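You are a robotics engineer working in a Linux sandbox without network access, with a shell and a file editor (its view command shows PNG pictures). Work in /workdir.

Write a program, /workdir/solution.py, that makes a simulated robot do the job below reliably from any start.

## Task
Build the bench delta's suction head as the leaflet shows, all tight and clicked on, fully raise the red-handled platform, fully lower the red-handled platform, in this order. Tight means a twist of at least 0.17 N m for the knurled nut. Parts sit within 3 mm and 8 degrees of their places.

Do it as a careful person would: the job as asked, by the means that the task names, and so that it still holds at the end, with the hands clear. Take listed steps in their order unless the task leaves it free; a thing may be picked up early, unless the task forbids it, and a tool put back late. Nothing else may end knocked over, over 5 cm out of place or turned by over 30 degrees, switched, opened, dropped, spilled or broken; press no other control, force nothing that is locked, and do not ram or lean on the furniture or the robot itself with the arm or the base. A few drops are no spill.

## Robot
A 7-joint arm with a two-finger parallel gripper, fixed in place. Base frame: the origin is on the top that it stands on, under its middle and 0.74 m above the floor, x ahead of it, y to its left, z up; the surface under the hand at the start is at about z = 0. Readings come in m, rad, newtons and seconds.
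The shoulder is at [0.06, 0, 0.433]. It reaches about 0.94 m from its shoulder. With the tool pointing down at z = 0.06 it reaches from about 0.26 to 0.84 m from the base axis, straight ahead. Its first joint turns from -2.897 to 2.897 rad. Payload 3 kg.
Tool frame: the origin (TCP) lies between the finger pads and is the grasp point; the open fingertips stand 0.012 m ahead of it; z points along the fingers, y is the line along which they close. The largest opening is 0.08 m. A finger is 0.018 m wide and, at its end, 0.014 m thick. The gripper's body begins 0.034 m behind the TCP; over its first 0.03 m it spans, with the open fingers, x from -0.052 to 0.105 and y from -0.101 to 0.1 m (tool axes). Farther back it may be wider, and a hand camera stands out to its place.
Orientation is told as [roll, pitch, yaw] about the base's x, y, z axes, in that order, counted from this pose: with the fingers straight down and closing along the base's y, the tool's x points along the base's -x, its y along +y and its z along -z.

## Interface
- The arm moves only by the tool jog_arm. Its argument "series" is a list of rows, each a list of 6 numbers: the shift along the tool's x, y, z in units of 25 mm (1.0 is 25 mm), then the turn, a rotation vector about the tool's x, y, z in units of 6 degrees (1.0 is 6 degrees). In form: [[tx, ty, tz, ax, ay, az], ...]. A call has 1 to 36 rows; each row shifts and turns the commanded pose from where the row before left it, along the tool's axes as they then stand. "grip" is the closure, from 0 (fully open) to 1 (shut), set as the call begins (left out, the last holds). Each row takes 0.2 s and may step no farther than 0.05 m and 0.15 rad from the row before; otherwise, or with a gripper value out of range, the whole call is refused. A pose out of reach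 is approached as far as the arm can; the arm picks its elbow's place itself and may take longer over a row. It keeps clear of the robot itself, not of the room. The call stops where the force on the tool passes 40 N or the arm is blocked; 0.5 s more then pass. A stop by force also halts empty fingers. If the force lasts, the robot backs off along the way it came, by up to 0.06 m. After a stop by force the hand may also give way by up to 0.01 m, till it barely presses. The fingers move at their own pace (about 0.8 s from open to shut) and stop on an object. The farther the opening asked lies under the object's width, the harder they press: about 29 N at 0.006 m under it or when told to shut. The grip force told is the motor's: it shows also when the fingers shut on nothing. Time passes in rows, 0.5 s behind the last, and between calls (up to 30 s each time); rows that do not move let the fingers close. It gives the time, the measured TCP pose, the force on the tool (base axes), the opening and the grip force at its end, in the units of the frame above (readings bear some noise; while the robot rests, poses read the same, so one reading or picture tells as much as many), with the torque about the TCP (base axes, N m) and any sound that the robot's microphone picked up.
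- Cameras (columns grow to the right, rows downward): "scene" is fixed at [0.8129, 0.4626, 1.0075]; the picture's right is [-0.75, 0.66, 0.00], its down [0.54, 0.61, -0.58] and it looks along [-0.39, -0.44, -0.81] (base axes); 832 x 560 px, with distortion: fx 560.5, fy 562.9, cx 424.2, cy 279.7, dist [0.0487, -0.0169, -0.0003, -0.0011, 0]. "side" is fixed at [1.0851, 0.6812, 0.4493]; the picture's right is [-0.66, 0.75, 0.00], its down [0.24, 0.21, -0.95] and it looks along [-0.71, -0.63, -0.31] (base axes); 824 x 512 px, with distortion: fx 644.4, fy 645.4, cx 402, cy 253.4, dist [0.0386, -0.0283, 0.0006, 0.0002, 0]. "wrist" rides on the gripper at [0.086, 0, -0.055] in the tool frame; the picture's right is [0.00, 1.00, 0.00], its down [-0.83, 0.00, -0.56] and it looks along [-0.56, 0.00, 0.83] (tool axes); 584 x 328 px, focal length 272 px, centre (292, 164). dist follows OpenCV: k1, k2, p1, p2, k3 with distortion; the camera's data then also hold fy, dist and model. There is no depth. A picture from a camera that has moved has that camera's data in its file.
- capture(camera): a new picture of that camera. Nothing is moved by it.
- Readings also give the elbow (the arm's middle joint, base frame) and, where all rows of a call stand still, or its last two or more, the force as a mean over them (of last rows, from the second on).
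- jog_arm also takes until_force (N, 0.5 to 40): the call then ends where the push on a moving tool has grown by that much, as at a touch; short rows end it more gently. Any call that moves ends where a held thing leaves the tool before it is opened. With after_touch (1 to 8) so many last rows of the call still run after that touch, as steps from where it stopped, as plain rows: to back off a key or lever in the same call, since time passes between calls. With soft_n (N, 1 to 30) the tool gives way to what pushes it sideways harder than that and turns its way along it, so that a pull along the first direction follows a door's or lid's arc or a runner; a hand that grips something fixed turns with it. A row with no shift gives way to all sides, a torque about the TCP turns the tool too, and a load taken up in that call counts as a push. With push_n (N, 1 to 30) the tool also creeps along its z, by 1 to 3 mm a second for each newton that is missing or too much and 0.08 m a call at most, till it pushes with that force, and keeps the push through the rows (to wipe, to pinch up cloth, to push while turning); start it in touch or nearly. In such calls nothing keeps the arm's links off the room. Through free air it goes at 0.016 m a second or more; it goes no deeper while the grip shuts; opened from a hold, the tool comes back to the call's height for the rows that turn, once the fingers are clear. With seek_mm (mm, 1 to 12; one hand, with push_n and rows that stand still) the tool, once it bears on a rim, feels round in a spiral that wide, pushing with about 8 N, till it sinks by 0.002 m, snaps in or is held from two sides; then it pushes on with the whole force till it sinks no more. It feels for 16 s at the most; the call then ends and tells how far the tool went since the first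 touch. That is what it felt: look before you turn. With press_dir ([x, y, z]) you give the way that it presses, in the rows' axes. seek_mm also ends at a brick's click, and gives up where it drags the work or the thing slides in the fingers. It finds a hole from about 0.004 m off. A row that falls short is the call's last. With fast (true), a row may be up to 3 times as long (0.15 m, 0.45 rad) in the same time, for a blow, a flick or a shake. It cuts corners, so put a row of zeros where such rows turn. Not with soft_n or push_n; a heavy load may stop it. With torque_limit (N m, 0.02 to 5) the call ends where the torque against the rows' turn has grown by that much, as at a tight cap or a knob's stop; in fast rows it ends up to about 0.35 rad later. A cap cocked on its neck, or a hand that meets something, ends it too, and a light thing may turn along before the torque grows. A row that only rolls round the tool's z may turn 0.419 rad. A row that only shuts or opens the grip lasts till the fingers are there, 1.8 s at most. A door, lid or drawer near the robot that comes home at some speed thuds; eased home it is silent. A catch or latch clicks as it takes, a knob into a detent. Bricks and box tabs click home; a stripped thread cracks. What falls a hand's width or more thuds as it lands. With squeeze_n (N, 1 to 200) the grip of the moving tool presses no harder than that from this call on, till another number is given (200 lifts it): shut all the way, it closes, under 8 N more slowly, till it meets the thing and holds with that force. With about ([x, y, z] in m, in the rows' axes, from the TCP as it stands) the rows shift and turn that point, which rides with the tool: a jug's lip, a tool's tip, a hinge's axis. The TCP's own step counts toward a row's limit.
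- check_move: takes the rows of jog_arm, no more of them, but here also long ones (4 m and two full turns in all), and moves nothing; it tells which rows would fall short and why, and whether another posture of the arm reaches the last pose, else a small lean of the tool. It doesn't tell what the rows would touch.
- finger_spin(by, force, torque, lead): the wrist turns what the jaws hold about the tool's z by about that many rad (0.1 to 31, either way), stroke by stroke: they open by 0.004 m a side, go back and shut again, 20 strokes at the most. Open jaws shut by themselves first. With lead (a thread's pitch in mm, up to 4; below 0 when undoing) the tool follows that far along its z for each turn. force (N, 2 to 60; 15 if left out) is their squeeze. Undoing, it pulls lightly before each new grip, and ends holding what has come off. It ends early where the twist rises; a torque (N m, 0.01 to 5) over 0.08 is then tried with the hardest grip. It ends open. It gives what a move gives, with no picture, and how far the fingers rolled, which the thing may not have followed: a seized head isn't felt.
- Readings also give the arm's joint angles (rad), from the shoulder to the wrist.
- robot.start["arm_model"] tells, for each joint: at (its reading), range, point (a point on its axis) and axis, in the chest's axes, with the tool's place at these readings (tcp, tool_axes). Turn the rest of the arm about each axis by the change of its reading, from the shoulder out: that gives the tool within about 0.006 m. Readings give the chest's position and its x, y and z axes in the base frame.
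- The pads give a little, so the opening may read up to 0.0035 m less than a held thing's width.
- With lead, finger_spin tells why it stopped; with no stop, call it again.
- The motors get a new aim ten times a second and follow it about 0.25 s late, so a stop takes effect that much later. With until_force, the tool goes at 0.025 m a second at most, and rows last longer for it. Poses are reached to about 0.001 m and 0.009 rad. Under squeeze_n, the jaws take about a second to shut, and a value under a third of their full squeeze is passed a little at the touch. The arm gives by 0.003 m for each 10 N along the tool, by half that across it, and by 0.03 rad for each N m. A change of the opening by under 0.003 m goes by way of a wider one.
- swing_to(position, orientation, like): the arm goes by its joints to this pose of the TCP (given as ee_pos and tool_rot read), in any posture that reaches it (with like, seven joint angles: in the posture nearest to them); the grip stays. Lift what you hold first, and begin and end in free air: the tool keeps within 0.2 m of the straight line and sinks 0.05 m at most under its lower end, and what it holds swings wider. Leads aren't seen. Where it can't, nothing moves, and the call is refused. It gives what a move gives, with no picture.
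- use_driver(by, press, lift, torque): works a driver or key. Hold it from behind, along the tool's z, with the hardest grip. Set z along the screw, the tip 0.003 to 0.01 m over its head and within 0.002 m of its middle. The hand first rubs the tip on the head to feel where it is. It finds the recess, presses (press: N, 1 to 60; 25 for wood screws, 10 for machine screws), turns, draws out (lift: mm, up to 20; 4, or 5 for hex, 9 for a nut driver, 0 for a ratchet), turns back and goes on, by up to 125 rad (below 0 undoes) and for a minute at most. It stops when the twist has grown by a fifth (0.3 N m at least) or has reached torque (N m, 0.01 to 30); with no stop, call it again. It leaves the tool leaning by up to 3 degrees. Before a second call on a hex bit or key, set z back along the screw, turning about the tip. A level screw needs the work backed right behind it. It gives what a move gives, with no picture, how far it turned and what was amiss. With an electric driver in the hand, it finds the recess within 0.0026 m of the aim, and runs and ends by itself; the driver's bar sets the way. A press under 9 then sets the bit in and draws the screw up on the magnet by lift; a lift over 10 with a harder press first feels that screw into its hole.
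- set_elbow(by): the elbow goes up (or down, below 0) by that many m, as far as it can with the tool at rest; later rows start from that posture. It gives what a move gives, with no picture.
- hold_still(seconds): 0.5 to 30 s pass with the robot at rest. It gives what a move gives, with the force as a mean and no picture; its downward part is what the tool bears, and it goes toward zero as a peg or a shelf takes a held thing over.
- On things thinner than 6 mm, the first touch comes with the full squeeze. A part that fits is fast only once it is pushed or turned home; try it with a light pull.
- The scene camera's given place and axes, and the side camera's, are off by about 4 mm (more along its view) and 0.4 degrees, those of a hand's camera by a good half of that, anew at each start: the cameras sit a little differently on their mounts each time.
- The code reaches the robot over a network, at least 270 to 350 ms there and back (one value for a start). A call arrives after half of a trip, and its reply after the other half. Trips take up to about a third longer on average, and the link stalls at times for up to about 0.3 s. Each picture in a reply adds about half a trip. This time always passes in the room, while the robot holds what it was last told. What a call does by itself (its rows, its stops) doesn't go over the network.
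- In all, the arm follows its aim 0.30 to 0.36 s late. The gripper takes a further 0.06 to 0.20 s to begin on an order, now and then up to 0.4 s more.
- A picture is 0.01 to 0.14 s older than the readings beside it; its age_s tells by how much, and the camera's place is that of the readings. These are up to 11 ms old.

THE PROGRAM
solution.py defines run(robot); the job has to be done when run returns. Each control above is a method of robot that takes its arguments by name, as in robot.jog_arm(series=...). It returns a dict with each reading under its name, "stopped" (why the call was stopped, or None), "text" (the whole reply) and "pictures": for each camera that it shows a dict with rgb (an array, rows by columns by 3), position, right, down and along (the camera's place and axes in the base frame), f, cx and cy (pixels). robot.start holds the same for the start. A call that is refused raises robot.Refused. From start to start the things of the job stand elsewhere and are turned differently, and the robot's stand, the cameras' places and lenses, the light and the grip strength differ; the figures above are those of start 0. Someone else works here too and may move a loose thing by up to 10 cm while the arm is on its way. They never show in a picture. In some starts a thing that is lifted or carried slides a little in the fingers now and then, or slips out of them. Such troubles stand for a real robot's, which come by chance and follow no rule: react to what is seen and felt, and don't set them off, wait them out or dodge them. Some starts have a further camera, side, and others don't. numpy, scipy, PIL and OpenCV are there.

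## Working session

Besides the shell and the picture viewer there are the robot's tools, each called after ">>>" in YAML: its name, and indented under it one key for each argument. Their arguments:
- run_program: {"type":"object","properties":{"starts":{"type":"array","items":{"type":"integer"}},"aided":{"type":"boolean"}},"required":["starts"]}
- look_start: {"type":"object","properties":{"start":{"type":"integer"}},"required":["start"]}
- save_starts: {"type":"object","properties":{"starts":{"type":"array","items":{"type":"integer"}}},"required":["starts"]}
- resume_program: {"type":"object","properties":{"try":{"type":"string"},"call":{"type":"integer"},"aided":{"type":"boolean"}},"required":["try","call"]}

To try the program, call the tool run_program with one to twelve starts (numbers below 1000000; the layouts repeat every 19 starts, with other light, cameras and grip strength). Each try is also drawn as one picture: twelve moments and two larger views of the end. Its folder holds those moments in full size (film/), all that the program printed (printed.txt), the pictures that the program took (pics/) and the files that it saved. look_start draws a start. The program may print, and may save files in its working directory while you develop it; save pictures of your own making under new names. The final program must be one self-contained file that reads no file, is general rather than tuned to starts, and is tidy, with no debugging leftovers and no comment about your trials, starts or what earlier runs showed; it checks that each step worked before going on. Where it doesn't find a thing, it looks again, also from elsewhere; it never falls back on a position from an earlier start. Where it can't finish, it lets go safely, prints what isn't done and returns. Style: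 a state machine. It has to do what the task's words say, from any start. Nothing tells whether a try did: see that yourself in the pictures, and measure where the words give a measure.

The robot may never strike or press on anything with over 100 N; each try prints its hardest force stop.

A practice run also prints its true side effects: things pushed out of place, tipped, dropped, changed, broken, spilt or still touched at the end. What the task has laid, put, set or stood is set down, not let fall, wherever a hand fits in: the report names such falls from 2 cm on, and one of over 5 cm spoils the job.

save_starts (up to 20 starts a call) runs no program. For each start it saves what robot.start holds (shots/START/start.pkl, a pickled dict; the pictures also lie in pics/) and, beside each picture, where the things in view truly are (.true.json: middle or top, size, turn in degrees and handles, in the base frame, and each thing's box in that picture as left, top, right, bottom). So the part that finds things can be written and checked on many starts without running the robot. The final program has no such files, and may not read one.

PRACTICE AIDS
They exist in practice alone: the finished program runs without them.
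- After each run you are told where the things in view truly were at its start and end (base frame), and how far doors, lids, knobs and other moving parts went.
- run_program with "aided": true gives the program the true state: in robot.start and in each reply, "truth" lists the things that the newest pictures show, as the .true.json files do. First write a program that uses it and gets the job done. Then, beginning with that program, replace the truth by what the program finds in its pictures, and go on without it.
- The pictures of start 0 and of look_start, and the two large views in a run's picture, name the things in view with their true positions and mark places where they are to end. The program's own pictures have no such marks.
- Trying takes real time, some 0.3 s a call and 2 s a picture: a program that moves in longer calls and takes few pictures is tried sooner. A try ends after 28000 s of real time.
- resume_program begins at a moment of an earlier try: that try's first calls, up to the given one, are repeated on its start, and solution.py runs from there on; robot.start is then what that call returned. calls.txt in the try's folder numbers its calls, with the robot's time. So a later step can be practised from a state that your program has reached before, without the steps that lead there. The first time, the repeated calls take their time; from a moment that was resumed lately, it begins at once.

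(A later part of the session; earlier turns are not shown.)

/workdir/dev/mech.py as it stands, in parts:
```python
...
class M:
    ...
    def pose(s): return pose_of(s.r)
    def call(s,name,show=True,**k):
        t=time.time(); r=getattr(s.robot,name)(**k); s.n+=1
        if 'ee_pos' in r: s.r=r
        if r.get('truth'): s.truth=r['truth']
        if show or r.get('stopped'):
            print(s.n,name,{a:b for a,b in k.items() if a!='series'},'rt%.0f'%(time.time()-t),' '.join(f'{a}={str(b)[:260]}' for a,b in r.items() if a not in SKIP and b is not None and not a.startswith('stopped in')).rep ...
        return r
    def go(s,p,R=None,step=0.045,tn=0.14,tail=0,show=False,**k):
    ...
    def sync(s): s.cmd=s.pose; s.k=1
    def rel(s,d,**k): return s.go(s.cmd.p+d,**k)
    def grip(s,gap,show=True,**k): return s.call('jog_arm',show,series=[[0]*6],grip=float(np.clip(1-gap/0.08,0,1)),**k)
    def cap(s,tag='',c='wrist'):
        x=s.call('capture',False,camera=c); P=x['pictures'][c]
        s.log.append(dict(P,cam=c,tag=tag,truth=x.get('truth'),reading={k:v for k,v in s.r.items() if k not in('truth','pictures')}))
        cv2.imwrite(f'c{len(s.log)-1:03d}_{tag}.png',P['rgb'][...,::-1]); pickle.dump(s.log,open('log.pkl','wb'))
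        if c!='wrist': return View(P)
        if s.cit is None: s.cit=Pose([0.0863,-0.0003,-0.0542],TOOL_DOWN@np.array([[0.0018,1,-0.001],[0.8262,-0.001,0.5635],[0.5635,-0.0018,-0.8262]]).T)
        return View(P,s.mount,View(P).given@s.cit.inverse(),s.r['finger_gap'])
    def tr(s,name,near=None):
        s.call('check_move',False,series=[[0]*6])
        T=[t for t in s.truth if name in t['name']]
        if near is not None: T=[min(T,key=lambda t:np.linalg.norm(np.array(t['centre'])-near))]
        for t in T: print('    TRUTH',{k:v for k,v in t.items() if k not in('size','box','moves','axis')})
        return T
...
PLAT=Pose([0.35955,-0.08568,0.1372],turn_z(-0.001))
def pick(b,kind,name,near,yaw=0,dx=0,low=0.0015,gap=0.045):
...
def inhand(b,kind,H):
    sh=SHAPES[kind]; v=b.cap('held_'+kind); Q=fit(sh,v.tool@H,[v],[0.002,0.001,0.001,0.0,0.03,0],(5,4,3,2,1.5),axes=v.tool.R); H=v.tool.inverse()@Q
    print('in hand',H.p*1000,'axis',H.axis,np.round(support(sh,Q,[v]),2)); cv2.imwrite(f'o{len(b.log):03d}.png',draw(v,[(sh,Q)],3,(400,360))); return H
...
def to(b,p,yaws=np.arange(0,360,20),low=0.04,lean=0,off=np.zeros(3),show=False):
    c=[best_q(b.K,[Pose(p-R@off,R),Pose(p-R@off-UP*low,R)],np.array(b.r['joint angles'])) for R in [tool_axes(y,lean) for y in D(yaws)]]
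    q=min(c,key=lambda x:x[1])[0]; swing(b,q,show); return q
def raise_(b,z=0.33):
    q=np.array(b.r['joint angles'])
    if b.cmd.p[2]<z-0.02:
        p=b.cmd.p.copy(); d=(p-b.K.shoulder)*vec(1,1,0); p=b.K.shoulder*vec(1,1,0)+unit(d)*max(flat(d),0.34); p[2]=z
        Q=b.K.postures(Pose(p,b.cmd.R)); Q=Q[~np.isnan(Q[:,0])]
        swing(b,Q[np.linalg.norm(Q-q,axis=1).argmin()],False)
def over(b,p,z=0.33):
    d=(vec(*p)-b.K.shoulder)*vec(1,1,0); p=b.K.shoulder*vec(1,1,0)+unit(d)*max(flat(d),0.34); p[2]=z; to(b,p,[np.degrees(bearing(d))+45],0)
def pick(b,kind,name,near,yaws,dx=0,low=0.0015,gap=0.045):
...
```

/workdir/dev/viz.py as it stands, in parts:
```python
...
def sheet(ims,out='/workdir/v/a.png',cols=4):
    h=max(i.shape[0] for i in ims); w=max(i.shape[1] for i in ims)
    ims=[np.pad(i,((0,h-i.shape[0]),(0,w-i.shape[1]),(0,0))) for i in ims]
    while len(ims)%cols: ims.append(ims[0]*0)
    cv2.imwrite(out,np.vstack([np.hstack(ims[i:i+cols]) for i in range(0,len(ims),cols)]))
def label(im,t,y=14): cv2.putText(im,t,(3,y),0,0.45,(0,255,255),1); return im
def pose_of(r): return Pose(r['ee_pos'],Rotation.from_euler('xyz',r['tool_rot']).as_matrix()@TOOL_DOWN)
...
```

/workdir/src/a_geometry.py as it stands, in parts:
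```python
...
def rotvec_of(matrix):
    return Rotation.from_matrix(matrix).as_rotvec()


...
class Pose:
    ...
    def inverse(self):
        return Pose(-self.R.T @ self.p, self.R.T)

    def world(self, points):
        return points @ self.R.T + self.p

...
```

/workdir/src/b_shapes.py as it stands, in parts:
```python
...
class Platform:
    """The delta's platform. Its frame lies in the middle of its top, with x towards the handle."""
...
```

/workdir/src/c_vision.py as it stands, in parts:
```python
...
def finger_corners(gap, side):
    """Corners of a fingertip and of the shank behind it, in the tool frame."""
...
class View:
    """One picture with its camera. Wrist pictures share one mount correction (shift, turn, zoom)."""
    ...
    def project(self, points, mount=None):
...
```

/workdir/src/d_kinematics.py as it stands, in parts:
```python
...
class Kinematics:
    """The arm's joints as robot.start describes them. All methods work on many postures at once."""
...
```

View /workdir/v/a.png

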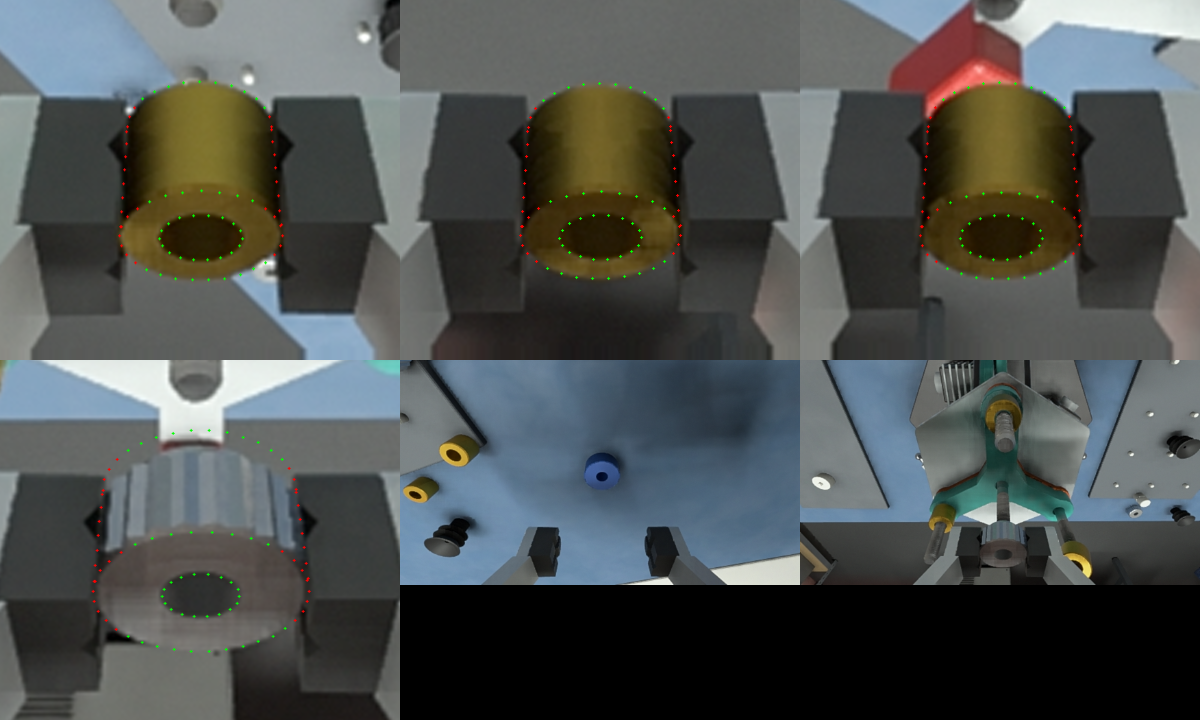

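```bash
cd /workdir; python - <<'E'
import sys,pickle; sys.path.insert(0,'dev')
from viz import *
np.set_printoptions(precision=2,suppress=True,linewidth=170)
ims=[]
for s in range(12):
    st=pickle.load(open(f'shots/{s}/start.pkl','rb')); P=st['pictures']['wrist']; T=pose_of(st); v=View(P)
    c=T.inverse()@v.given
    if s==0: R0=c.R
    print(s,c.p*1000,np.degrees(rotvec_of(R0.T@c.R)),P['f'],P['cx'],P['cy'],P['rgb'].shape)
    im=P['rgb'][230:328,110:200,::-1]; im=(255*(im/255)**0.6).astype(np.uint8); im=cv2.resize(im,None,fx=2,fy=2,interpolation=cv2.INTER_CUBIC)
    for p in v.project(T.world(finger_corners(0.08,-1)[0])): cv2.circle(im,tuple(int(x) for v_ in [0] for x in ((p-[110,230])+.5)*2),2,(0,255,0),-1)
    ims.append(label(im,str(s)))
sheet(ims,cols=6)
E
```

```text
0 [ 86.2  -0.3 -54.2] [0. 0. 0.] 271.8 292.0 164.0 (328, 584, 3)
1 [ 85.2  -0.1 -54.2] [0.05 0.08 0.02] 271.8 292.0 164.0 (328, 584, 3)
2 [ 85.9  -0.7 -54.1] [0.18 0.05 0.  ] 271.8 292.0 164.0 (328, 584, 3)
3 [ 84.9  -0.3 -54. ] [ 0.11  0.1  -0.01] 271.8 292.0 164.0 (328, 584, 3)
4 [ 86.2  -0.9 -54.2] [-0.    0.08  0.01] 271.8 292.0 164.0 (328, 584, 3)
5 [ 85.7   0.7 -53.9] [ 0.11  0.11 -0.13] 271.8 292.0 164.0 (328, 584, 3)
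6 [ 84.6   0.1 -54.3] [ 0.04  0.1  -0.07] 271.8 292.0 164.0 (328, 584, 3)
7 [ 85.5  -1.1 -54.2] [ 0.11  0.11 -0.15] 271.8 292.0 164.0 (328, 584, 3)
8 [ 85.    -0.73 -54.1 ] [0.1  0.05 0.03] 271.8 292.0 164.0 (328, 584, 3)
9 [ 85.2   0.5 -54. ] [ 0.17  0.13 -0.05] 271.8 292.0 164.0 (328, 584, 3)
10 [ 84.9   0.7 -54.1] [-0.01  0.15 -0.11] 271.8 292.0 164.0 (328, 584, 3)
11 [ 84.6   0.4 -54.1] [-0.    0.14 -0.05] 271.8 292.0 164.0 (328, 584, 3)
```

View /workdir/v/a.png

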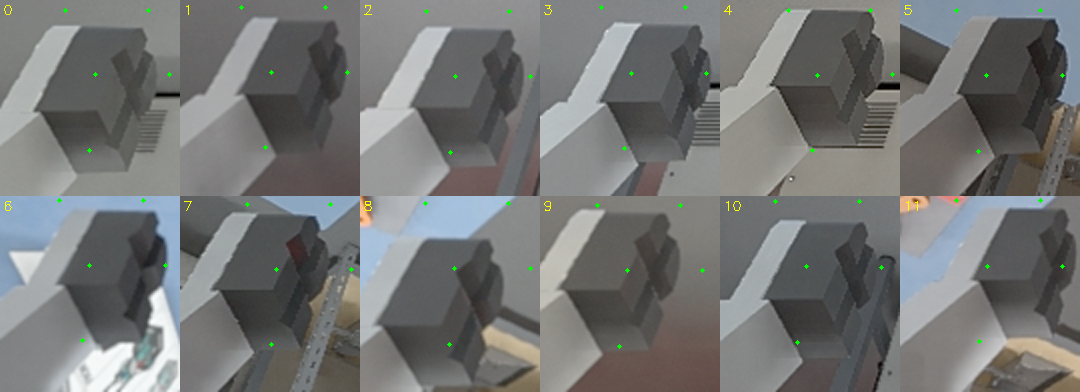

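```bash
cd /workdir; cat > solution.py <<'E'
import sys; sys.path.insert(0,'/workdir/dev')
from mech import *
def run(robot):
    b=M(robot); b.K=Kinematics(pickle.load(open('/workdir/shots/0/start.pkl','rb')))
    b.call('jog_arm',series=[[0]*6]*3,push_n=8,seek_mm=4); b.tr('nut',PLAT.p)
    for i in range(3):
        b.call('finger_spin',by=6.3,lead=2.0,torque=0.25); b.tr('nut',PLAT.p); b.cap('spun')
    print(b.r['text'])
E
```

```text
(no output)
```

>>> resume_program:
  try: "011_start0"
  call: 139
  aided: true

```text
start 0: the program ran to its end; ended at 260 s after 11 calls; force stops 1, the hardest at 40 N; side effects: none; picture: runs/012_start0/film.png
truly, at the start (base frame, m): bench delta middle [0.36, -0.085, 0.035], turned 90.0 degrees; star gasket middle [0.449, -0.375, 0.023], turned 89.0 degrees; star manifold middle [0.314, -0.412, 0.014], turned 68.0 degrees; brass filter middle [0.284, 0.16, 0.015], turned 33.0 degrees; brass filter middle [0.338, 0.284, 0.007], turned -101.0 degrees; brass filter middle [0.273, 0.264, 0.015], turned -37.0 degrees; blue ejector middle [0.19, 0.319, 0.007], turned -118.0 degrees; knurled nut middle [0.504, 0.017, 0.007], turned -147.0 degrees; knurled nut middle [0.544, 0.333, 0.007], turned -57.0 degrees; knurled nut middle [0.267, 0.203, 0.015], turned 126.0 degrees; knurled nut middle [0.543, 0.172, 0.007], turned -101.0 degrees; small suction cup middle [0.546, 0.257, 0.014], turned 3.0 degrees; small suction cup middle [0.394, 0.167, 0.022], turned 32.0 degrees; small suction cup middle [0.349, 0.334, 0.014], turned -5.0 degrees; white muffler middle [0.501, 0.161, 0.019], turned 149.0 degrees; red-handled platform middle [0.373, -0.085, 0.137], slid to 0.0001 (shut 0.0, open 0.06)
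truly, at the end (base frame, m): bench delta middle [0.36, -0.085, 0.035], turned 90.0 degrees; star gasket middle [0.366, -0.097, 0.141], turned -150.0 degrees; star manifold middle [0.367, -0.097, 0.149], turned -150.0 degrees; brass filter middle [0.158, 0.32, 0.008], turned 57.0 degrees; brass filter middle [0.308, -0.085, 0.162], turned -179.0 degrees; brass filter middle [0.385, -0.131, 0.162], turned -57.0 degrees; blue ejector middle [-0.046, -0.207, 0.007], turned 179.0 degrees; knurled nut middle [0.504, 0.017, 0.007], turned -147.0 degrees; knurled nut middle [0.491, 0.333, 0.007], turned -58.0 degrees; knurled nut middle [0.267, 0.203, 0.015], turned 126.0 degrees; knurled nut middle [0.543, 0.172, 0.007], turned -101.0 degrees; small suction cup middle [0.546, 0.257, 0.014], turned 3.0 degrees; small suction cup middle [0.394, 0.167, 0.022], turned 32.0 degrees; small suction cup middle [0.349, 0.334, 0.014], turned -5.0 degrees; white muffler middle [0.501, 0.161, 0.019], turned 149.0 degrees; red-handled platform middle [0.373, -0.085, 0.137], slid to -0.0 (shut 0.0, open 0.06)
truly, parts that move: red-handled platform slides from 0 (shut) to 60 (open) mm: 0.1 at the start, -0 to 0.1 on the way, -0 at the end
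1 jog_arm {'push_n': 8, 'seek_mm': 4} rt16 stopped=stopped in row 3: the force on the tool passed its limit at 40 N (the readings are from after the stop); the commanded pose is now the measured one time_s=248.9 ee_pos=[0.3589, -0.0822, 0.2083] tool_rot=[-0.002, 0.0, 0.0] F=[0.4, 0.2, 5.0] mean force=[-1.58, -0.04, 8.03] torque=[0.01, -0.01, -0.05] gap=0.0002 grip_force=0.1 the tool went since the first touch=[-0.0002, 0.0031, 0.0]
    TRUTH {'name': 'knurled nut', 'centre': [0.504, 0.017, 0.007], 'yaw': -147.0, 'tilt': 0, 'foot_top_z': [0.0, 0.013]}
3 finger_spin {'by': 6.3, 'lead': 2.0, 'torque': 0.25} rt2 stopped=the jaws are shut, and hold nothing time_s=251.8 ee_pos=[0.3583, -0.0828, 0.2094] tool_rot=[-0.002, 0.002, 0.0] F=[-0.5, -0.2, 0.0] mean force=[-0.11, 0.0, 0.07] torque=[0.02, 0.02, -0.01] gap=0.0002 grip_force=0.1 fingers rolled=0.0 strokes=0
    TRUTH {'name': 'knurled nut', 'centre': [0.504, 0.017, 0.007], 'yaw': -147.0, 'tilt': 0, 'foot_top_z': [0.0, 0.013]}
6 finger_spin {'by': 6.3, 'lead': 2.0, 'torque': 0.25} rt2 stopped=the jaws are shut, and hold nothing time_s=255.3 ee_pos=[0.3583, -0.0828, 0.2094] tool_rot=[-0.002, 0.002, 0.0] F=[0.1, 0.2, 0.2] mean force=[0.14, 0.14, 0.05] torque=[-0.03, -0.03, 0.0] gap=0.0002 grip_force=0.1 fingers rolled=0.0 strokes=0
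    TRUTH {'name': 'knurled nut', 'centre': [0.504, 0.017, 0.007], 'yaw': -147.0, 'tilt': 0, 'foot_top_z': [0.0, 0.013]}
9 finger_spin {'by': 6.3, 'lead': 2.0, 'torque': 0.25} rt2 stopped=the jaws are shut, and hold nothing time_s=258.9 ee_pos=[0.3583, -0.0828, 0.2094] tool_rot=[-0.002, 0.002, 0.0] F=[0.9, 0.0, -0.1] mean force=[-0.11, -0.18, -0.05] torque=[-0.01, -0.04, 0.01] gap=0.0002 grip_force=0.1 fingers rolled=0.0 strokes=0
    TRUTH {'name': 'knurled nut', 'centre': [0.504, 0.017, 0.007], 'yaw': -147.0, 'tilt': 0, 'foot_top_z': [0.0, 0.013]}
time_s: 258.9
ee_pos: [0.3583, -0.0828, 0.2094]
tool_rot: [-0.002, 0.002, 0.0]
wrist_force: [0.9, 0.0, -0.1]
mean force: [-0.11, -0.18, -0.05]
torque: [-0.01, -0.04, 0.01]
finger_gap: 0.0002
grip_force: 0.1
joint angles: [-0.318, -0.168, 0.056, 3.007, 0.024, 0.304, -0.286]
elbow: [0.0898, -0.0021, 0.7575]
chest position: [0.0, 0.0001, 0.4329]
chest axes: [[1.0, 0.0, 0.0], [0.0, 1.0, 0.0], [0.0, 0.0, 1.0]]
stops so far: 1, the hardest at 40 N
fingers rolled: 0.0
strokes: 0
stopped: the jaws are shut, and hold nothing
```

```bash
cd /workdir; cat runs/012_start0/calls.txt | sed -n '44,150p' | awk '{printf "%s:%s:%s ", $1,$2,$4}'; echo; cat runs/011_start0/calls.txt | sed -n '44,150p' | awk '{printf "%s:%s:%s ", $1,$2,$4}'; python -c "
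import cv2; im=cv2.imread('runs/012_start0/film.png'); print(im.shape); cv2.imwrite('v/a.png',cv2.resize(im,None,fx=1300/im.shape[1],fy=1300/im.shape[1],interpolation=cv2.INTER_AREA))"
```

```text
44:75.6:jog_arm 45:75.5:jog_arm 46:77.3:swing_to 47:78.8:jog_arm 48:81.4:swing_to 49:81.6:check_move 50:84.3:swing_to 51:84.7:check_move 52:85.2:capture 53:87.5:jog_arm 54:89.4:jog_arm 55:91.2:jog_arm 56:94.0:swing_to 57:97.6:swing_to 58:99.5:swing_to 59:99.8:capture 60:101.9:jog_arm 61:103.8:jog_arm 62:105.0:jog_arm 63:106.4:jog_arm 64:106.8:check_move 65:108.5:swing_to 66:110.5:jog_arm 67:113.0:swing_to 68:113.4:check_move 69:116.1:swing_to 70:116.5:check_move 71:116.7:capture 72:118.9:jog_arm 73:120.6:jog_arm 74:122.5:jog_arm 75:125.4:swing_to 76:127.6:swing_to 77:129.7:swing_to 78:130.2:capture 79:132.3:jog_arm 80:133.9:jog_arm 81:135.3:jog_arm 82:136.8:jog_arm 83:137.1:check_move 84:139.0:swing_to 85:140.4:jog_arm 86:142.5:swing_to 87:142.9:check_move 88:145.5:swing_to 89:145.9:check_move 90:146.3:capture 91:148.7:jog_arm 92:150.1:jog_arm 93:152.2:jog_arm 94:154.8:swing_to 95:157.8:swing_to 96:158.1:capture 97:165.6:jog_arm 98:171.4:jog_arm 99:173.3:jog_arm 100:175.3:jog_arm 101:175.7:check_move 102:177.4:swing_to 103:178.9:jog_arm 104:184.2:swing_to 105:184.5:check_move 106:187.2:swing_to 107:187.6:check_move 108:188.0:capture 109:190.3:jog_arm 110:191.9:jog_arm 111:193.7:jog_arm 112:196.5:swing_to 113:199.5:swing_to 114:202.1:swing_to 115:202.5:capture 116:204.7:jog_arm 117:211.0:jog_arm 118:212.9:jog_arm 119:214.5:jog_arm 120:215.0:check_move 121:216.9:swing_to 122:218.3:jog_arm 123:221.7:swing_to 124:222.0:check_move 125:224.8:swing_to 126:225.3:check_move 127:225.7:capture 128:228.0:jog_arm 129:229.9:jog_arm 130:231.8:jog_arm 131:233.9:swing_to 132:236.5:swing_to 133:238.4:swing_to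 134:238.8:capture 135:240.9:jog_arm 136:242.8:jog_arm 137:243.2:capture 138:243.8:check_move 139:245.1:hold_still 140:248.9:jog_arm 141:249.4:check_move 142:251.8:finger_spin 143:252.2:check_move 144:252.6:capture 145:255.3:finger_spin 146:255.8:check_move 147:256.2:capture 148:258.9:finger_spin 149:259.2:check_move 150:259.6:capture 
44:75.6:jog_arm 45:75.5:jog_arm 46:77.3:swing_to 47:78.8:jog_arm 48:81.4:swing_to 49:81.8:check_move 50:84.6:swing_to 51:85.0:check_move 52:85.4:capture 53:87.8:jog_arm 54:89.8:jog_arm 55:91.7:jog_arm 56:92.8:swing_to 57:96.4:swing_to 58:98.5:swing_to 59:98.9:capture 60:101.0:jog_arm 61:102.7:jog_arm 62:104.3:jog_arm 63:105.8:jog_arm 64:106.1:check_move 65:107.9:swing_to 66:109.8:jog_arm 67:112.5:swing_to 68:112.9:check_move 69:115.7:swing_to 70:116.0:check_move 71:116.4:capture 72:118.6:jog_arm 73:120.3:jog_arm 74:122.3:jog_arm 75:125.1:swing_to 76:127.5:swing_to 77:129.6:swing_to 78:130.1:capture 79:132.2:jog_arm 80:134.0:jog_arm 81:135.4:jog_arm 82:136.9:jog_arm 83:137.2:check_move 84:139.1:swing_to 85:140.5:jog_arm 86:142.9:swing_to 87:143.2:check_move 88:145.9:swing_to 89:146.2:check_move 90:146.6:capture 91:148.9:jog_arm 92:150.5:jog_arm 93:152.6:jog_arm 94:155.1:swing_to 95:158.1:swing_to 96:159.1:capture 97:166.5:jog_arm 98:172.5:jog_arm 99:174.6:jog_arm 100:176.5:jog_arm 101:176.9:check_move 102:178.7:swing_to 103:180.1:jog_arm 104:185.5:swing_to 105:185.9:check_move 106:188.7:swing_to 107:189.1:check_move 108:189.4:capture 109:191.7:jog_arm 110:193.3:jog_arm 111:195.1:jog_arm 112:197.9:swing_to 113:201.2:swing_to 114:203.9:swing_to 115:204.3:capture 116:206.5:jog_arm 117:210.4:jog_arm 118:212.9:jog_arm 119:214.6:jog_arm 120:215.0:check_move 121:216.8:swing_to 122:218.2:jog_arm 123:221.6:swing_to 124:221.9:check_move 125:224.8:swing_to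 126:225.3:check_move 127:225.7:capture 128:228.0:jog_arm 129:229.7:jog_arm 130:231.6:jog_arm 131:233.7:swing_to 132:236.3:swing_to 133:238.4:swing_to 134:238.8:capture 135:240.9:jog_arm 136:242.8:jog_arm 137:243.2:capture 138:243.8:check_move 139:245.1:hold_still (1000, 1280, 3)
```

View /workdir/v/a.png

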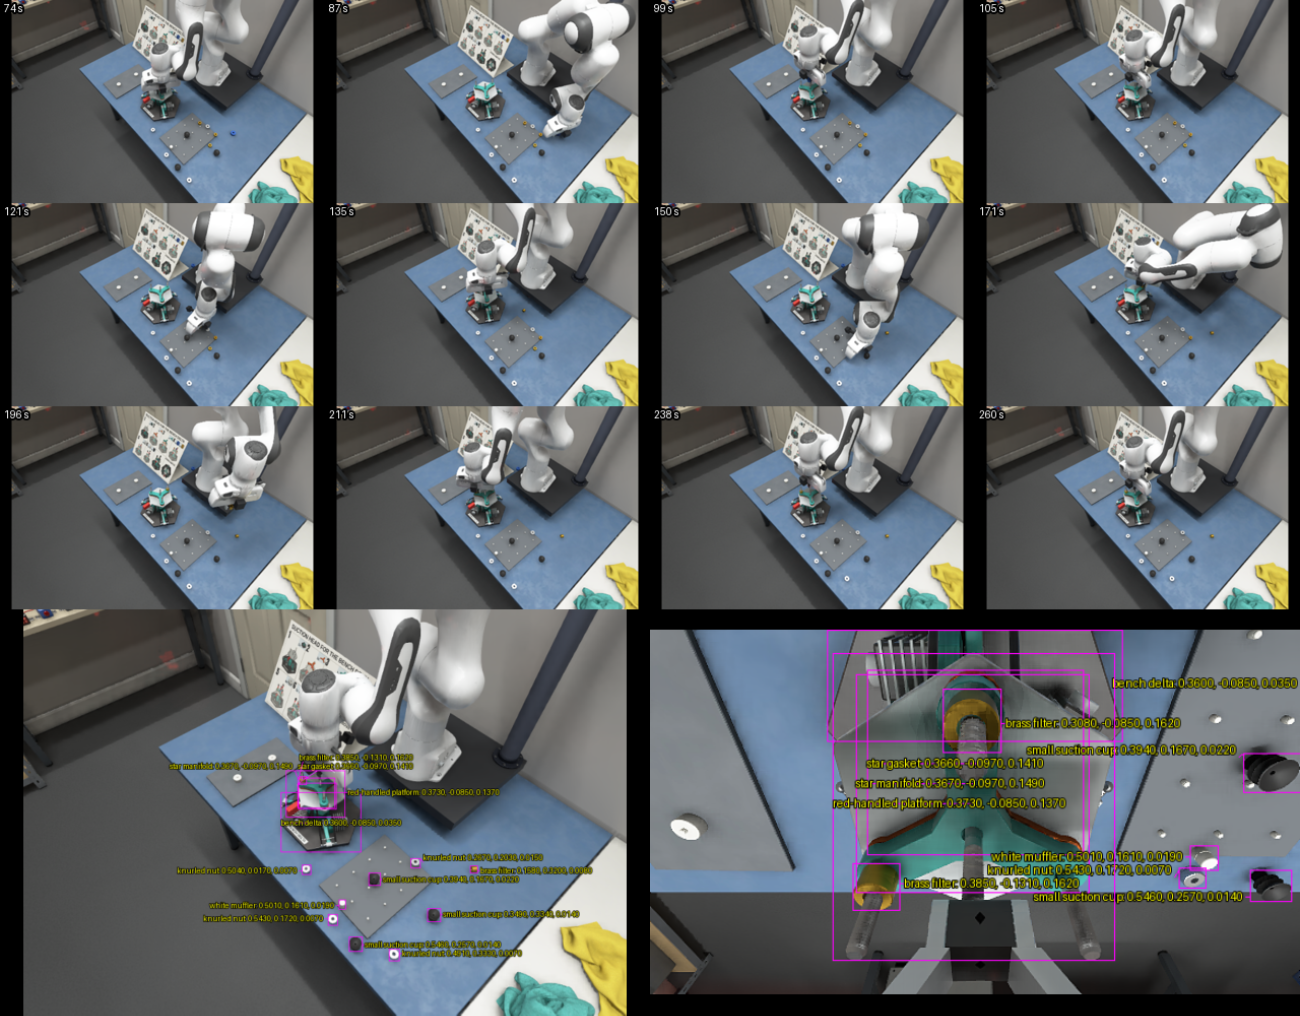

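```bash
cd /workdir; cat >> dev/mech.py <<'E'

def pick2(b,kind,name,near,yaws,dx=0,low=0.0015,gap=0.045):
    for k in range(3):
        H=pick(b,kind,name,near,yaws,dx,low,gap)
        if b.r['finger_gap']>0.008: return H
        near=b.tr(name,np.array(near))[0]['centre']
def hover(b,kind,H,i,yaws=np.arange(0,360,20),h=0.02):
    sh=SHAPES[kind]; top=PLAT.world(Platform.studs[i])+UP*STUD_LENGTH
    raise_(b); over(b,top); q=to(b,top+UP*(h+sh.height/2),yaws,low=0.05,off=H.p,show=True); R=b.cmd.R
    H=inhand(b,kind,H)
    return lambda z: top+UP*(z+sh.height/2)-R@H.p
E
cat > solution.py <<'E'
import sys; sys.path.insert(0,'/workdir/dev')
from mech import *
def run(robot):
    b=M(robot); b.K=Kinematics(robot.start)
    H=pick2(b,'nut','nut',(0.544,0.333,0),[60]); at=hover(b,'nut',H,0)
    top=PLAT.world(Platform.studs[0])+UP*STUD_LENGTH; print('top',top)
    b.go(at(0.003),step=0.005); b.go(at(-0.01),step=0.001,until_force=3); print((b.pose.p-at(0))*1000); b.tr('nut',top)
    b.call('jog_arm',series=[[0]*6]*3,push_n=8,seek_mm=4); print((b.pose.p-at(0))*1000); b.tr('nut',top); b.cap('seek')
    for i in range(3):
        b.call('finger_spin',by=6.3,lead=2.0,torque=0.25); b.tr('nut',top); b.cap('spun')
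    print(b.r['text'])
E
```

```text
(no output)
```

>>> run_program:
  starts: [0]
  aided: true

```text
start 0: the program ran to its end; ended at 126 s after 28 calls; force stops 0; side effects: none; picture: runs/013_start0/film.png
truly, at the start (base frame, m): bench delta middle [0.36, -0.085, 0.035], turned 90.0 degrees; star gasket middle [0.449, -0.375, 0.023], turned 89.0 degrees; star manifold middle [0.314, -0.412, 0.014], turned 68.0 degrees; brass filter middle [0.284, 0.16, 0.015], turned 33.0 degrees; brass filter middle [0.338, 0.284, 0.007], turned -101.0 degrees; brass filter middle [0.273, 0.264, 0.015], turned -37.0 degrees; blue ejector middle [0.19, 0.319, 0.007], turned -118.0 degrees; knurled nut middle [0.504, 0.017, 0.007], turned -147.0 degrees; knurled nut middle [0.544, 0.333, 0.007], turned -57.0 degrees; knurled nut middle [0.267, 0.203, 0.015], turned 126.0 degrees; knurled nut middle [0.543, 0.172, 0.007], turned -101.0 degrees; small suction cup middle [0.546, 0.257, 0.014], turned 3.0 degrees; small suction cup middle [0.394, 0.167, 0.022], turned 32.0 degrees; small suction cup middle [0.349, 0.334, 0.014], turned -5.0 degrees; white muffler middle [0.501, 0.161, 0.019], turned 149.0 degrees; red-handled platform middle [0.373, -0.085, 0.137], slid to 0.0001 (shut 0.0, open 0.06)
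truly, at the end (base frame, m): bench delta middle [0.36, -0.085, 0.035], turned 90.0 degrees; star gasket middle [0.449, -0.375, 0.023], turned 89.0 degrees; star manifold middle [0.314, -0.412, 0.014], turned 68.0 degrees; brass filter middle [0.284, 0.16, 0.015], turned 33.0 degrees; brass filter middle [0.338, 0.284, 0.007], turned -101.0 degrees; brass filter middle [0.273, 0.264, 0.015], turned -37.0 degrees; blue ejector middle [0.19, 0.319, 0.007], turned -118.0 degrees; knurled nut middle [0.504, 0.017, 0.007], turned -147.0 degrees; knurled nut middle [0.386, -0.04, 0.18], turned -56.0 degrees; knurled nut middle [0.267, 0.203, 0.015], turned 126.0 degrees; knurled nut middle [0.543, 0.172, 0.007], turned -101.0 degrees; small suction cup middle [0.546, 0.257, 0.014], turned 3.0 degrees; small suction cup middle [0.394, 0.167, 0.022], turned 32.0 degrees; small suction cup middle [0.349, 0.334, 0.014], turned -5.0 degrees; white muffler middle [0.501, 0.161, 0.019], turned 149.0 degrees; red-handled platform middle [0.373, -0.085, 0.137], slid to 0.0006 (shut 0.0, open 0.06)
truly, parts that move: red-handled platform slides from 0 (shut) to 60 (open) mm: 0.1 at the start, 0 to 0.6 on the way, 0.6 at the end
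jog_arm {'until_force': 3} rt7 time_s=27.8 ee_pos=[0.3851, -0.0402, 0.198] tool_rot=[0.0, 0.0, 1.044] F=[-0.1, -0.1, -0.5] torque=[0.01, -0.01, -0.01] gap=0.0217 grip_force=28.5
[ -0.1114   0.3428 -10.1926]
    TRUTH {'name': 'knurled nut', 'centre': [0.386, -0.04, 0.192], 'yaw': -54.0, 'tilt': 0, 'foot_top_z': [0.186, 0.199]}
17 jog_arm {'push_n': 8, 'seek_mm': 4} rt12 stopped=stopped in row 3: it sank and bears again, or is held from two sides; the commanded pose is now the measured one time_s=33.7 ee_pos=[0.3854, -0.0408, 0.1887] tool_rot=[-0.002, 0.0, 1.045] F=[0.9, -0.7, -0.2] mean force=[-1.74, 0.13, 6.31] torque=[0.03, 0.0, -0.01] gap=0.0217 grip_force=29.2 the tool went since the first touch=[0.0, 0.0, 0.0]
[  0.1886  -0.2572 -19.4926]
    TRUTH {'name': 'knurled nut', 'centre': [0.386, -0.04, 0.183], 'yaw': -53.0, 'tilt': 0, 'foot_top_z': [0.176, 0.189]}
20 finger_spin {'by': 6.3, 'lead': 2.0, 'torque': 0.25} rt43 time_s=63.3 ee_pos=[0.386, -0.0397, 0.1873] tool_rot=[-0.008, -0.003, 1.026] F=[-0.1, -0.3, -0.3] mean force=[-0.04, -0.08, -0.08] torque=[-0.04, 0.05, -0.02] gap=0.035 grip_force=0.1 fingers rolled=6.301 strokes=4
    TRUTH {'name': 'knurled nut', 'centre': [0.386, -0.04, 0.182], 'yaw': -53.0, 'tilt': 0, 'foot_top_z': [0.175, 0.188]}
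23 finger_spin {'by': 6.3, 'lead': 2.0, 'torque': 0.25} rt42 time_s=94.3 ee_pos=[0.3863, -0.0394, 0.1856] tool_rot=[-0.011, -0.005, 1.009] F=[0.1, 0.2, -0.3] mean force=[0.25, 0.26, 0.05] torque=[0.02, 0.02, 0.01] gap=0.035 grip_force=0.1 fingers rolled=6.301 strokes=4
    TRUTH {'name': 'knurled nut', 'centre': [0.386, -0.04, 0.18], 'yaw': -55.0, 'tilt': 0, 'foot_top_z': [0.174, 0.187]}
26 finger_spin {'by': 6.3, 'lead': 2.0, 'torque': 0.25} rt43 time_s=124.8 ee_pos=[0.3861, -0.04, 0.1844] tool_rot=[-0.012, -0.012, 0.981] F=[0.0, -0.9, -0.3] mean force=[-0.05, 0.12, 0.17] torque=[-0.02, -0.01, -0.03] gap=0.035 grip_force=0.1 fingers rolled=6.301 strokes=4
    TRUTH {'name': 'knurled nut', 'centre': [0.386, -0.04, 0.18], 'yaw': -56.0, 'tilt': 0, 'foot_top_z': [0.173, 0.186]}
time_s: 124.8
ee_pos: [0.3861, -0.04, 0.1844]
tool_rot: [-0.012, -0.012, 0.981]
wrist_force: [0.0, -0.9, -0.3]
mean force: [-0.05, 0.12, 0.17]
torque: [-0.02, -0.01, -0.03]
finger_gap: 0.035
grip_force: 0.1
joint angles: [0.024, -0.01, -0.145, 2.95, 0.019, 0.183, -1.121]
elbow: [0.1405, -0.0109, 0.7503]
chest position: [0.0, 0.0001, 0.4329]
chest axes: [[1.0, 0.0, 0.0], [0.0, 1.0, 0.0], [0.0, 0.0, 1.0]]
fingers rolled: 6.301
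strokes: 4
```

```bash
cd /workdir; d=$(ls -d runs/* | tail -1); grep -v "^[a-z_ ]*: " $d/printed.txt | cut -c1-520
```

```text
    TRUTH {'name': 'knurled nut', 'centre': [0.544, 0.333, 0.007], 'yaw': -57.0, 'tilt': 0, 'foot_top_z': [0.0, 0.013]}
    TRUTH {'name': 'knurled nut', 'centre': [0.544, 0.333, 0.007], 'yaw': -57.0, 'tilt': 0, 'foot_top_z': [0.0, 0.013]}
pre [-0.5506  1.1499  6.6   ]
gap 0.0217 29.0 [-0.7, -0.2, 2.4]
swing dt 2.0 q [ 0.26 -0.22 -0.45  2.95 -0.24  0.4  -1.01] dq [-0.01 -0.    0.02  0.    0.01 -0.   -0.  ] dp [-0.4 -0.2  0.3] 
in hand [-0.0789 -0.3975  6.4925] axis [-0.0046 -0.0001 -1.0001] [0.59 0.56]
top [ 0.3856 -0.0407  0.1952]
15 jog_arm {'until_force': 3} rt7 time_s=27.8 ee_pos=[0.3851, -0.0402, 0.198] tool_rot=[0.0, 0.0, 1.044] F=[-0.1, -0.1, -0.5] torque=[0.01, -0.01, -0.01] gap=0.0217 grip_force=28.5
[ -0.1114   0.3428 -10.1926]
    TRUTH {'name': 'knurled nut', 'centre': [0.386, -0.04, 0.192], 'yaw': -54.0, 'tilt': 0, 'foot_top_z': [0.186, 0.199]}
17 jog_arm {'push_n': 8, 'seek_mm': 4} rt12 stopped=stopped in row 3: it sank and bears again, or is held from two sides; the commanded pose is now the measured one time_s=33.7 ee_pos=[0.3854, -0.0408, 0.1887] tool_rot=[-0.002, 0.0, 1.045] F=[0.9, -0.7, -0.2] mean force=[-1.74, 0.13, 6.31] torque=[0.03, 0.0, -0.01] gap=0.0217 grip_force=29.2 the tool went since the first touch=[0.0, 0.0, 0.0]
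[  0.1886  -0.2572 -19.4926]
    TRUTH {'name': 'knurled nut', 'centre': [0.386, -0.04, 0.183], 'yaw': -53.0, 'tilt': 0, 'foot_top_z': [0.176, 0.189]}
20 finger_spin {'by': 6.3, 'lead': 2.0, 'torque': 0.25} rt43 time_s=63.3 ee_pos=[0.386, -0.0397, 0.1873] tool_rot=[-0.008, -0.003, 1.026] F=[-0.1, -0.3, -0.3] mean force=[-0.04, -0.08, -0.08] torque=[-0.04, 0.05, -0.02] gap=0.035 grip_force=0.1 fingers rolled=6.301 strokes=4
    TRUTH {'name': 'knurled nut', 'centre': [0.386, -0.04, 0.182], 'yaw': -53.0, 'tilt': 0, 'foot_top_z': [0.175, 0.188]}
23 finger_spin {'by': 6.3, 'lead': 2.0, 'torque': 0.25} rt42 time_s=94.3 ee_pos=[0.3863, -0.0394, 0.1856] tool_rot=[-0.011, -0.005, 1.009] F=[0.1, 0.2, -0.3] mean force=[0.25, 0.26, 0.05] torque=[0.02, 0.02, 0.01] gap=0.035 grip_force=0.1 fingers rolled=6.301 strokes=4
    TRUTH {'name': 'knurled nut', 'centre': [0.386, -0.04, 0.18], 'yaw': -55.0, 'tilt': 0, 'foot_top_z': [0.174, 0.187]}
26 finger_spin {'by': 6.3, 'lead': 2.0, 'torque': 0.25} rt43 time_s=124.8 ee_pos=[0.3861, -0.04, 0.1844] tool_rot=[-0.012, -0.012, 0.981] F=[0.0, -0.9, -0.3] mean force=[-0.05, 0.12, 0.17] torque=[-0.02, -0.01, -0.03] gap=0.035 grip_force=0.1 fingers rolled=6.301 strokes=4
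    TRUTH {'name': 'knurled nut', 'centre': [0.386, -0.04, 0.18], 'yaw': -56.0, 'tilt': 0, 'foot_top_z': [0.173, 0.186]}
```

```bash
cd /workdir; cat > solution.py <<'E'
import sys; sys.path.insert(0,'/workdir/dev')
from mech import *
import mech
def run(robot):
    t00=time.time(); print('wall',t00)
    b=M(robot); b.K=Kinematics(robot.start); mode=int(round(robot.start['pictures']['scene']['f']*1000))%3
    print('mode',mode)
    def grab(kind,name,near,yaw,low):
        sh=SHAPES[kind]
        for k in range(3):
            raise_(b); b.grip(0.05,False); over(b,near); t=b.tr(name,np.array(near))[0]; near=np.array(t['centre'])
            to(b,near+UP*0.07,[yaw],0.07); b.cap(kind); t=b.tr(name,np.array(near))[0]
            b.go(vec(*t['centre'][:2],t['foot_top_z'][0]+0.0115+low),step=0.015); b.grip(0)
            if b.r['finger_gap']>0.008: break
        b.rel(UP*0.05,step=0.015); b.cap('held'); return 0.012+low
    def click(name,i,drop,force):
        top=PLAT.world(Platform.studs[i])+UP*STUD_LENGTH
        raise_(b); over(b,top); to(b,top+UP*(drop+0.015),low=0.04); b.cap('above')
        b.go(top+UP*(drop-0.02),step=0.001,until_force=3); print((b.pose.p-top-UP*drop)*1000); b.tr(name,top)
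        b.call('jog_arm',series=[[0]*6]*3,push_n=force,seek_mm=4); print((b.pose.p-top-UP*drop)*1000); b.tr(name,top); b.cap('on'); b.sync()
        b.go(b.cmd.p+UP*0.004,step=0.001,until_force=2); b.tr(name,top); b.tr('platform')
        b.grip(0.045); b.rel(UP*0.04); b.tr(name,top); b.cap('left')
    click('cup',0,grab('cup','cup',(0.546,0.257,0),45,0.0015),10)
    click('cup',2,grab('cup','cup',(0.349,0.334,0),45,0.012),20)
    click('muffler',3,grab('muffler','muffler',(0.501,0.161,0),20,0.004),20)
    print('wall',time.time(),time.time()-t00)
E
```

```text
(no output)
```

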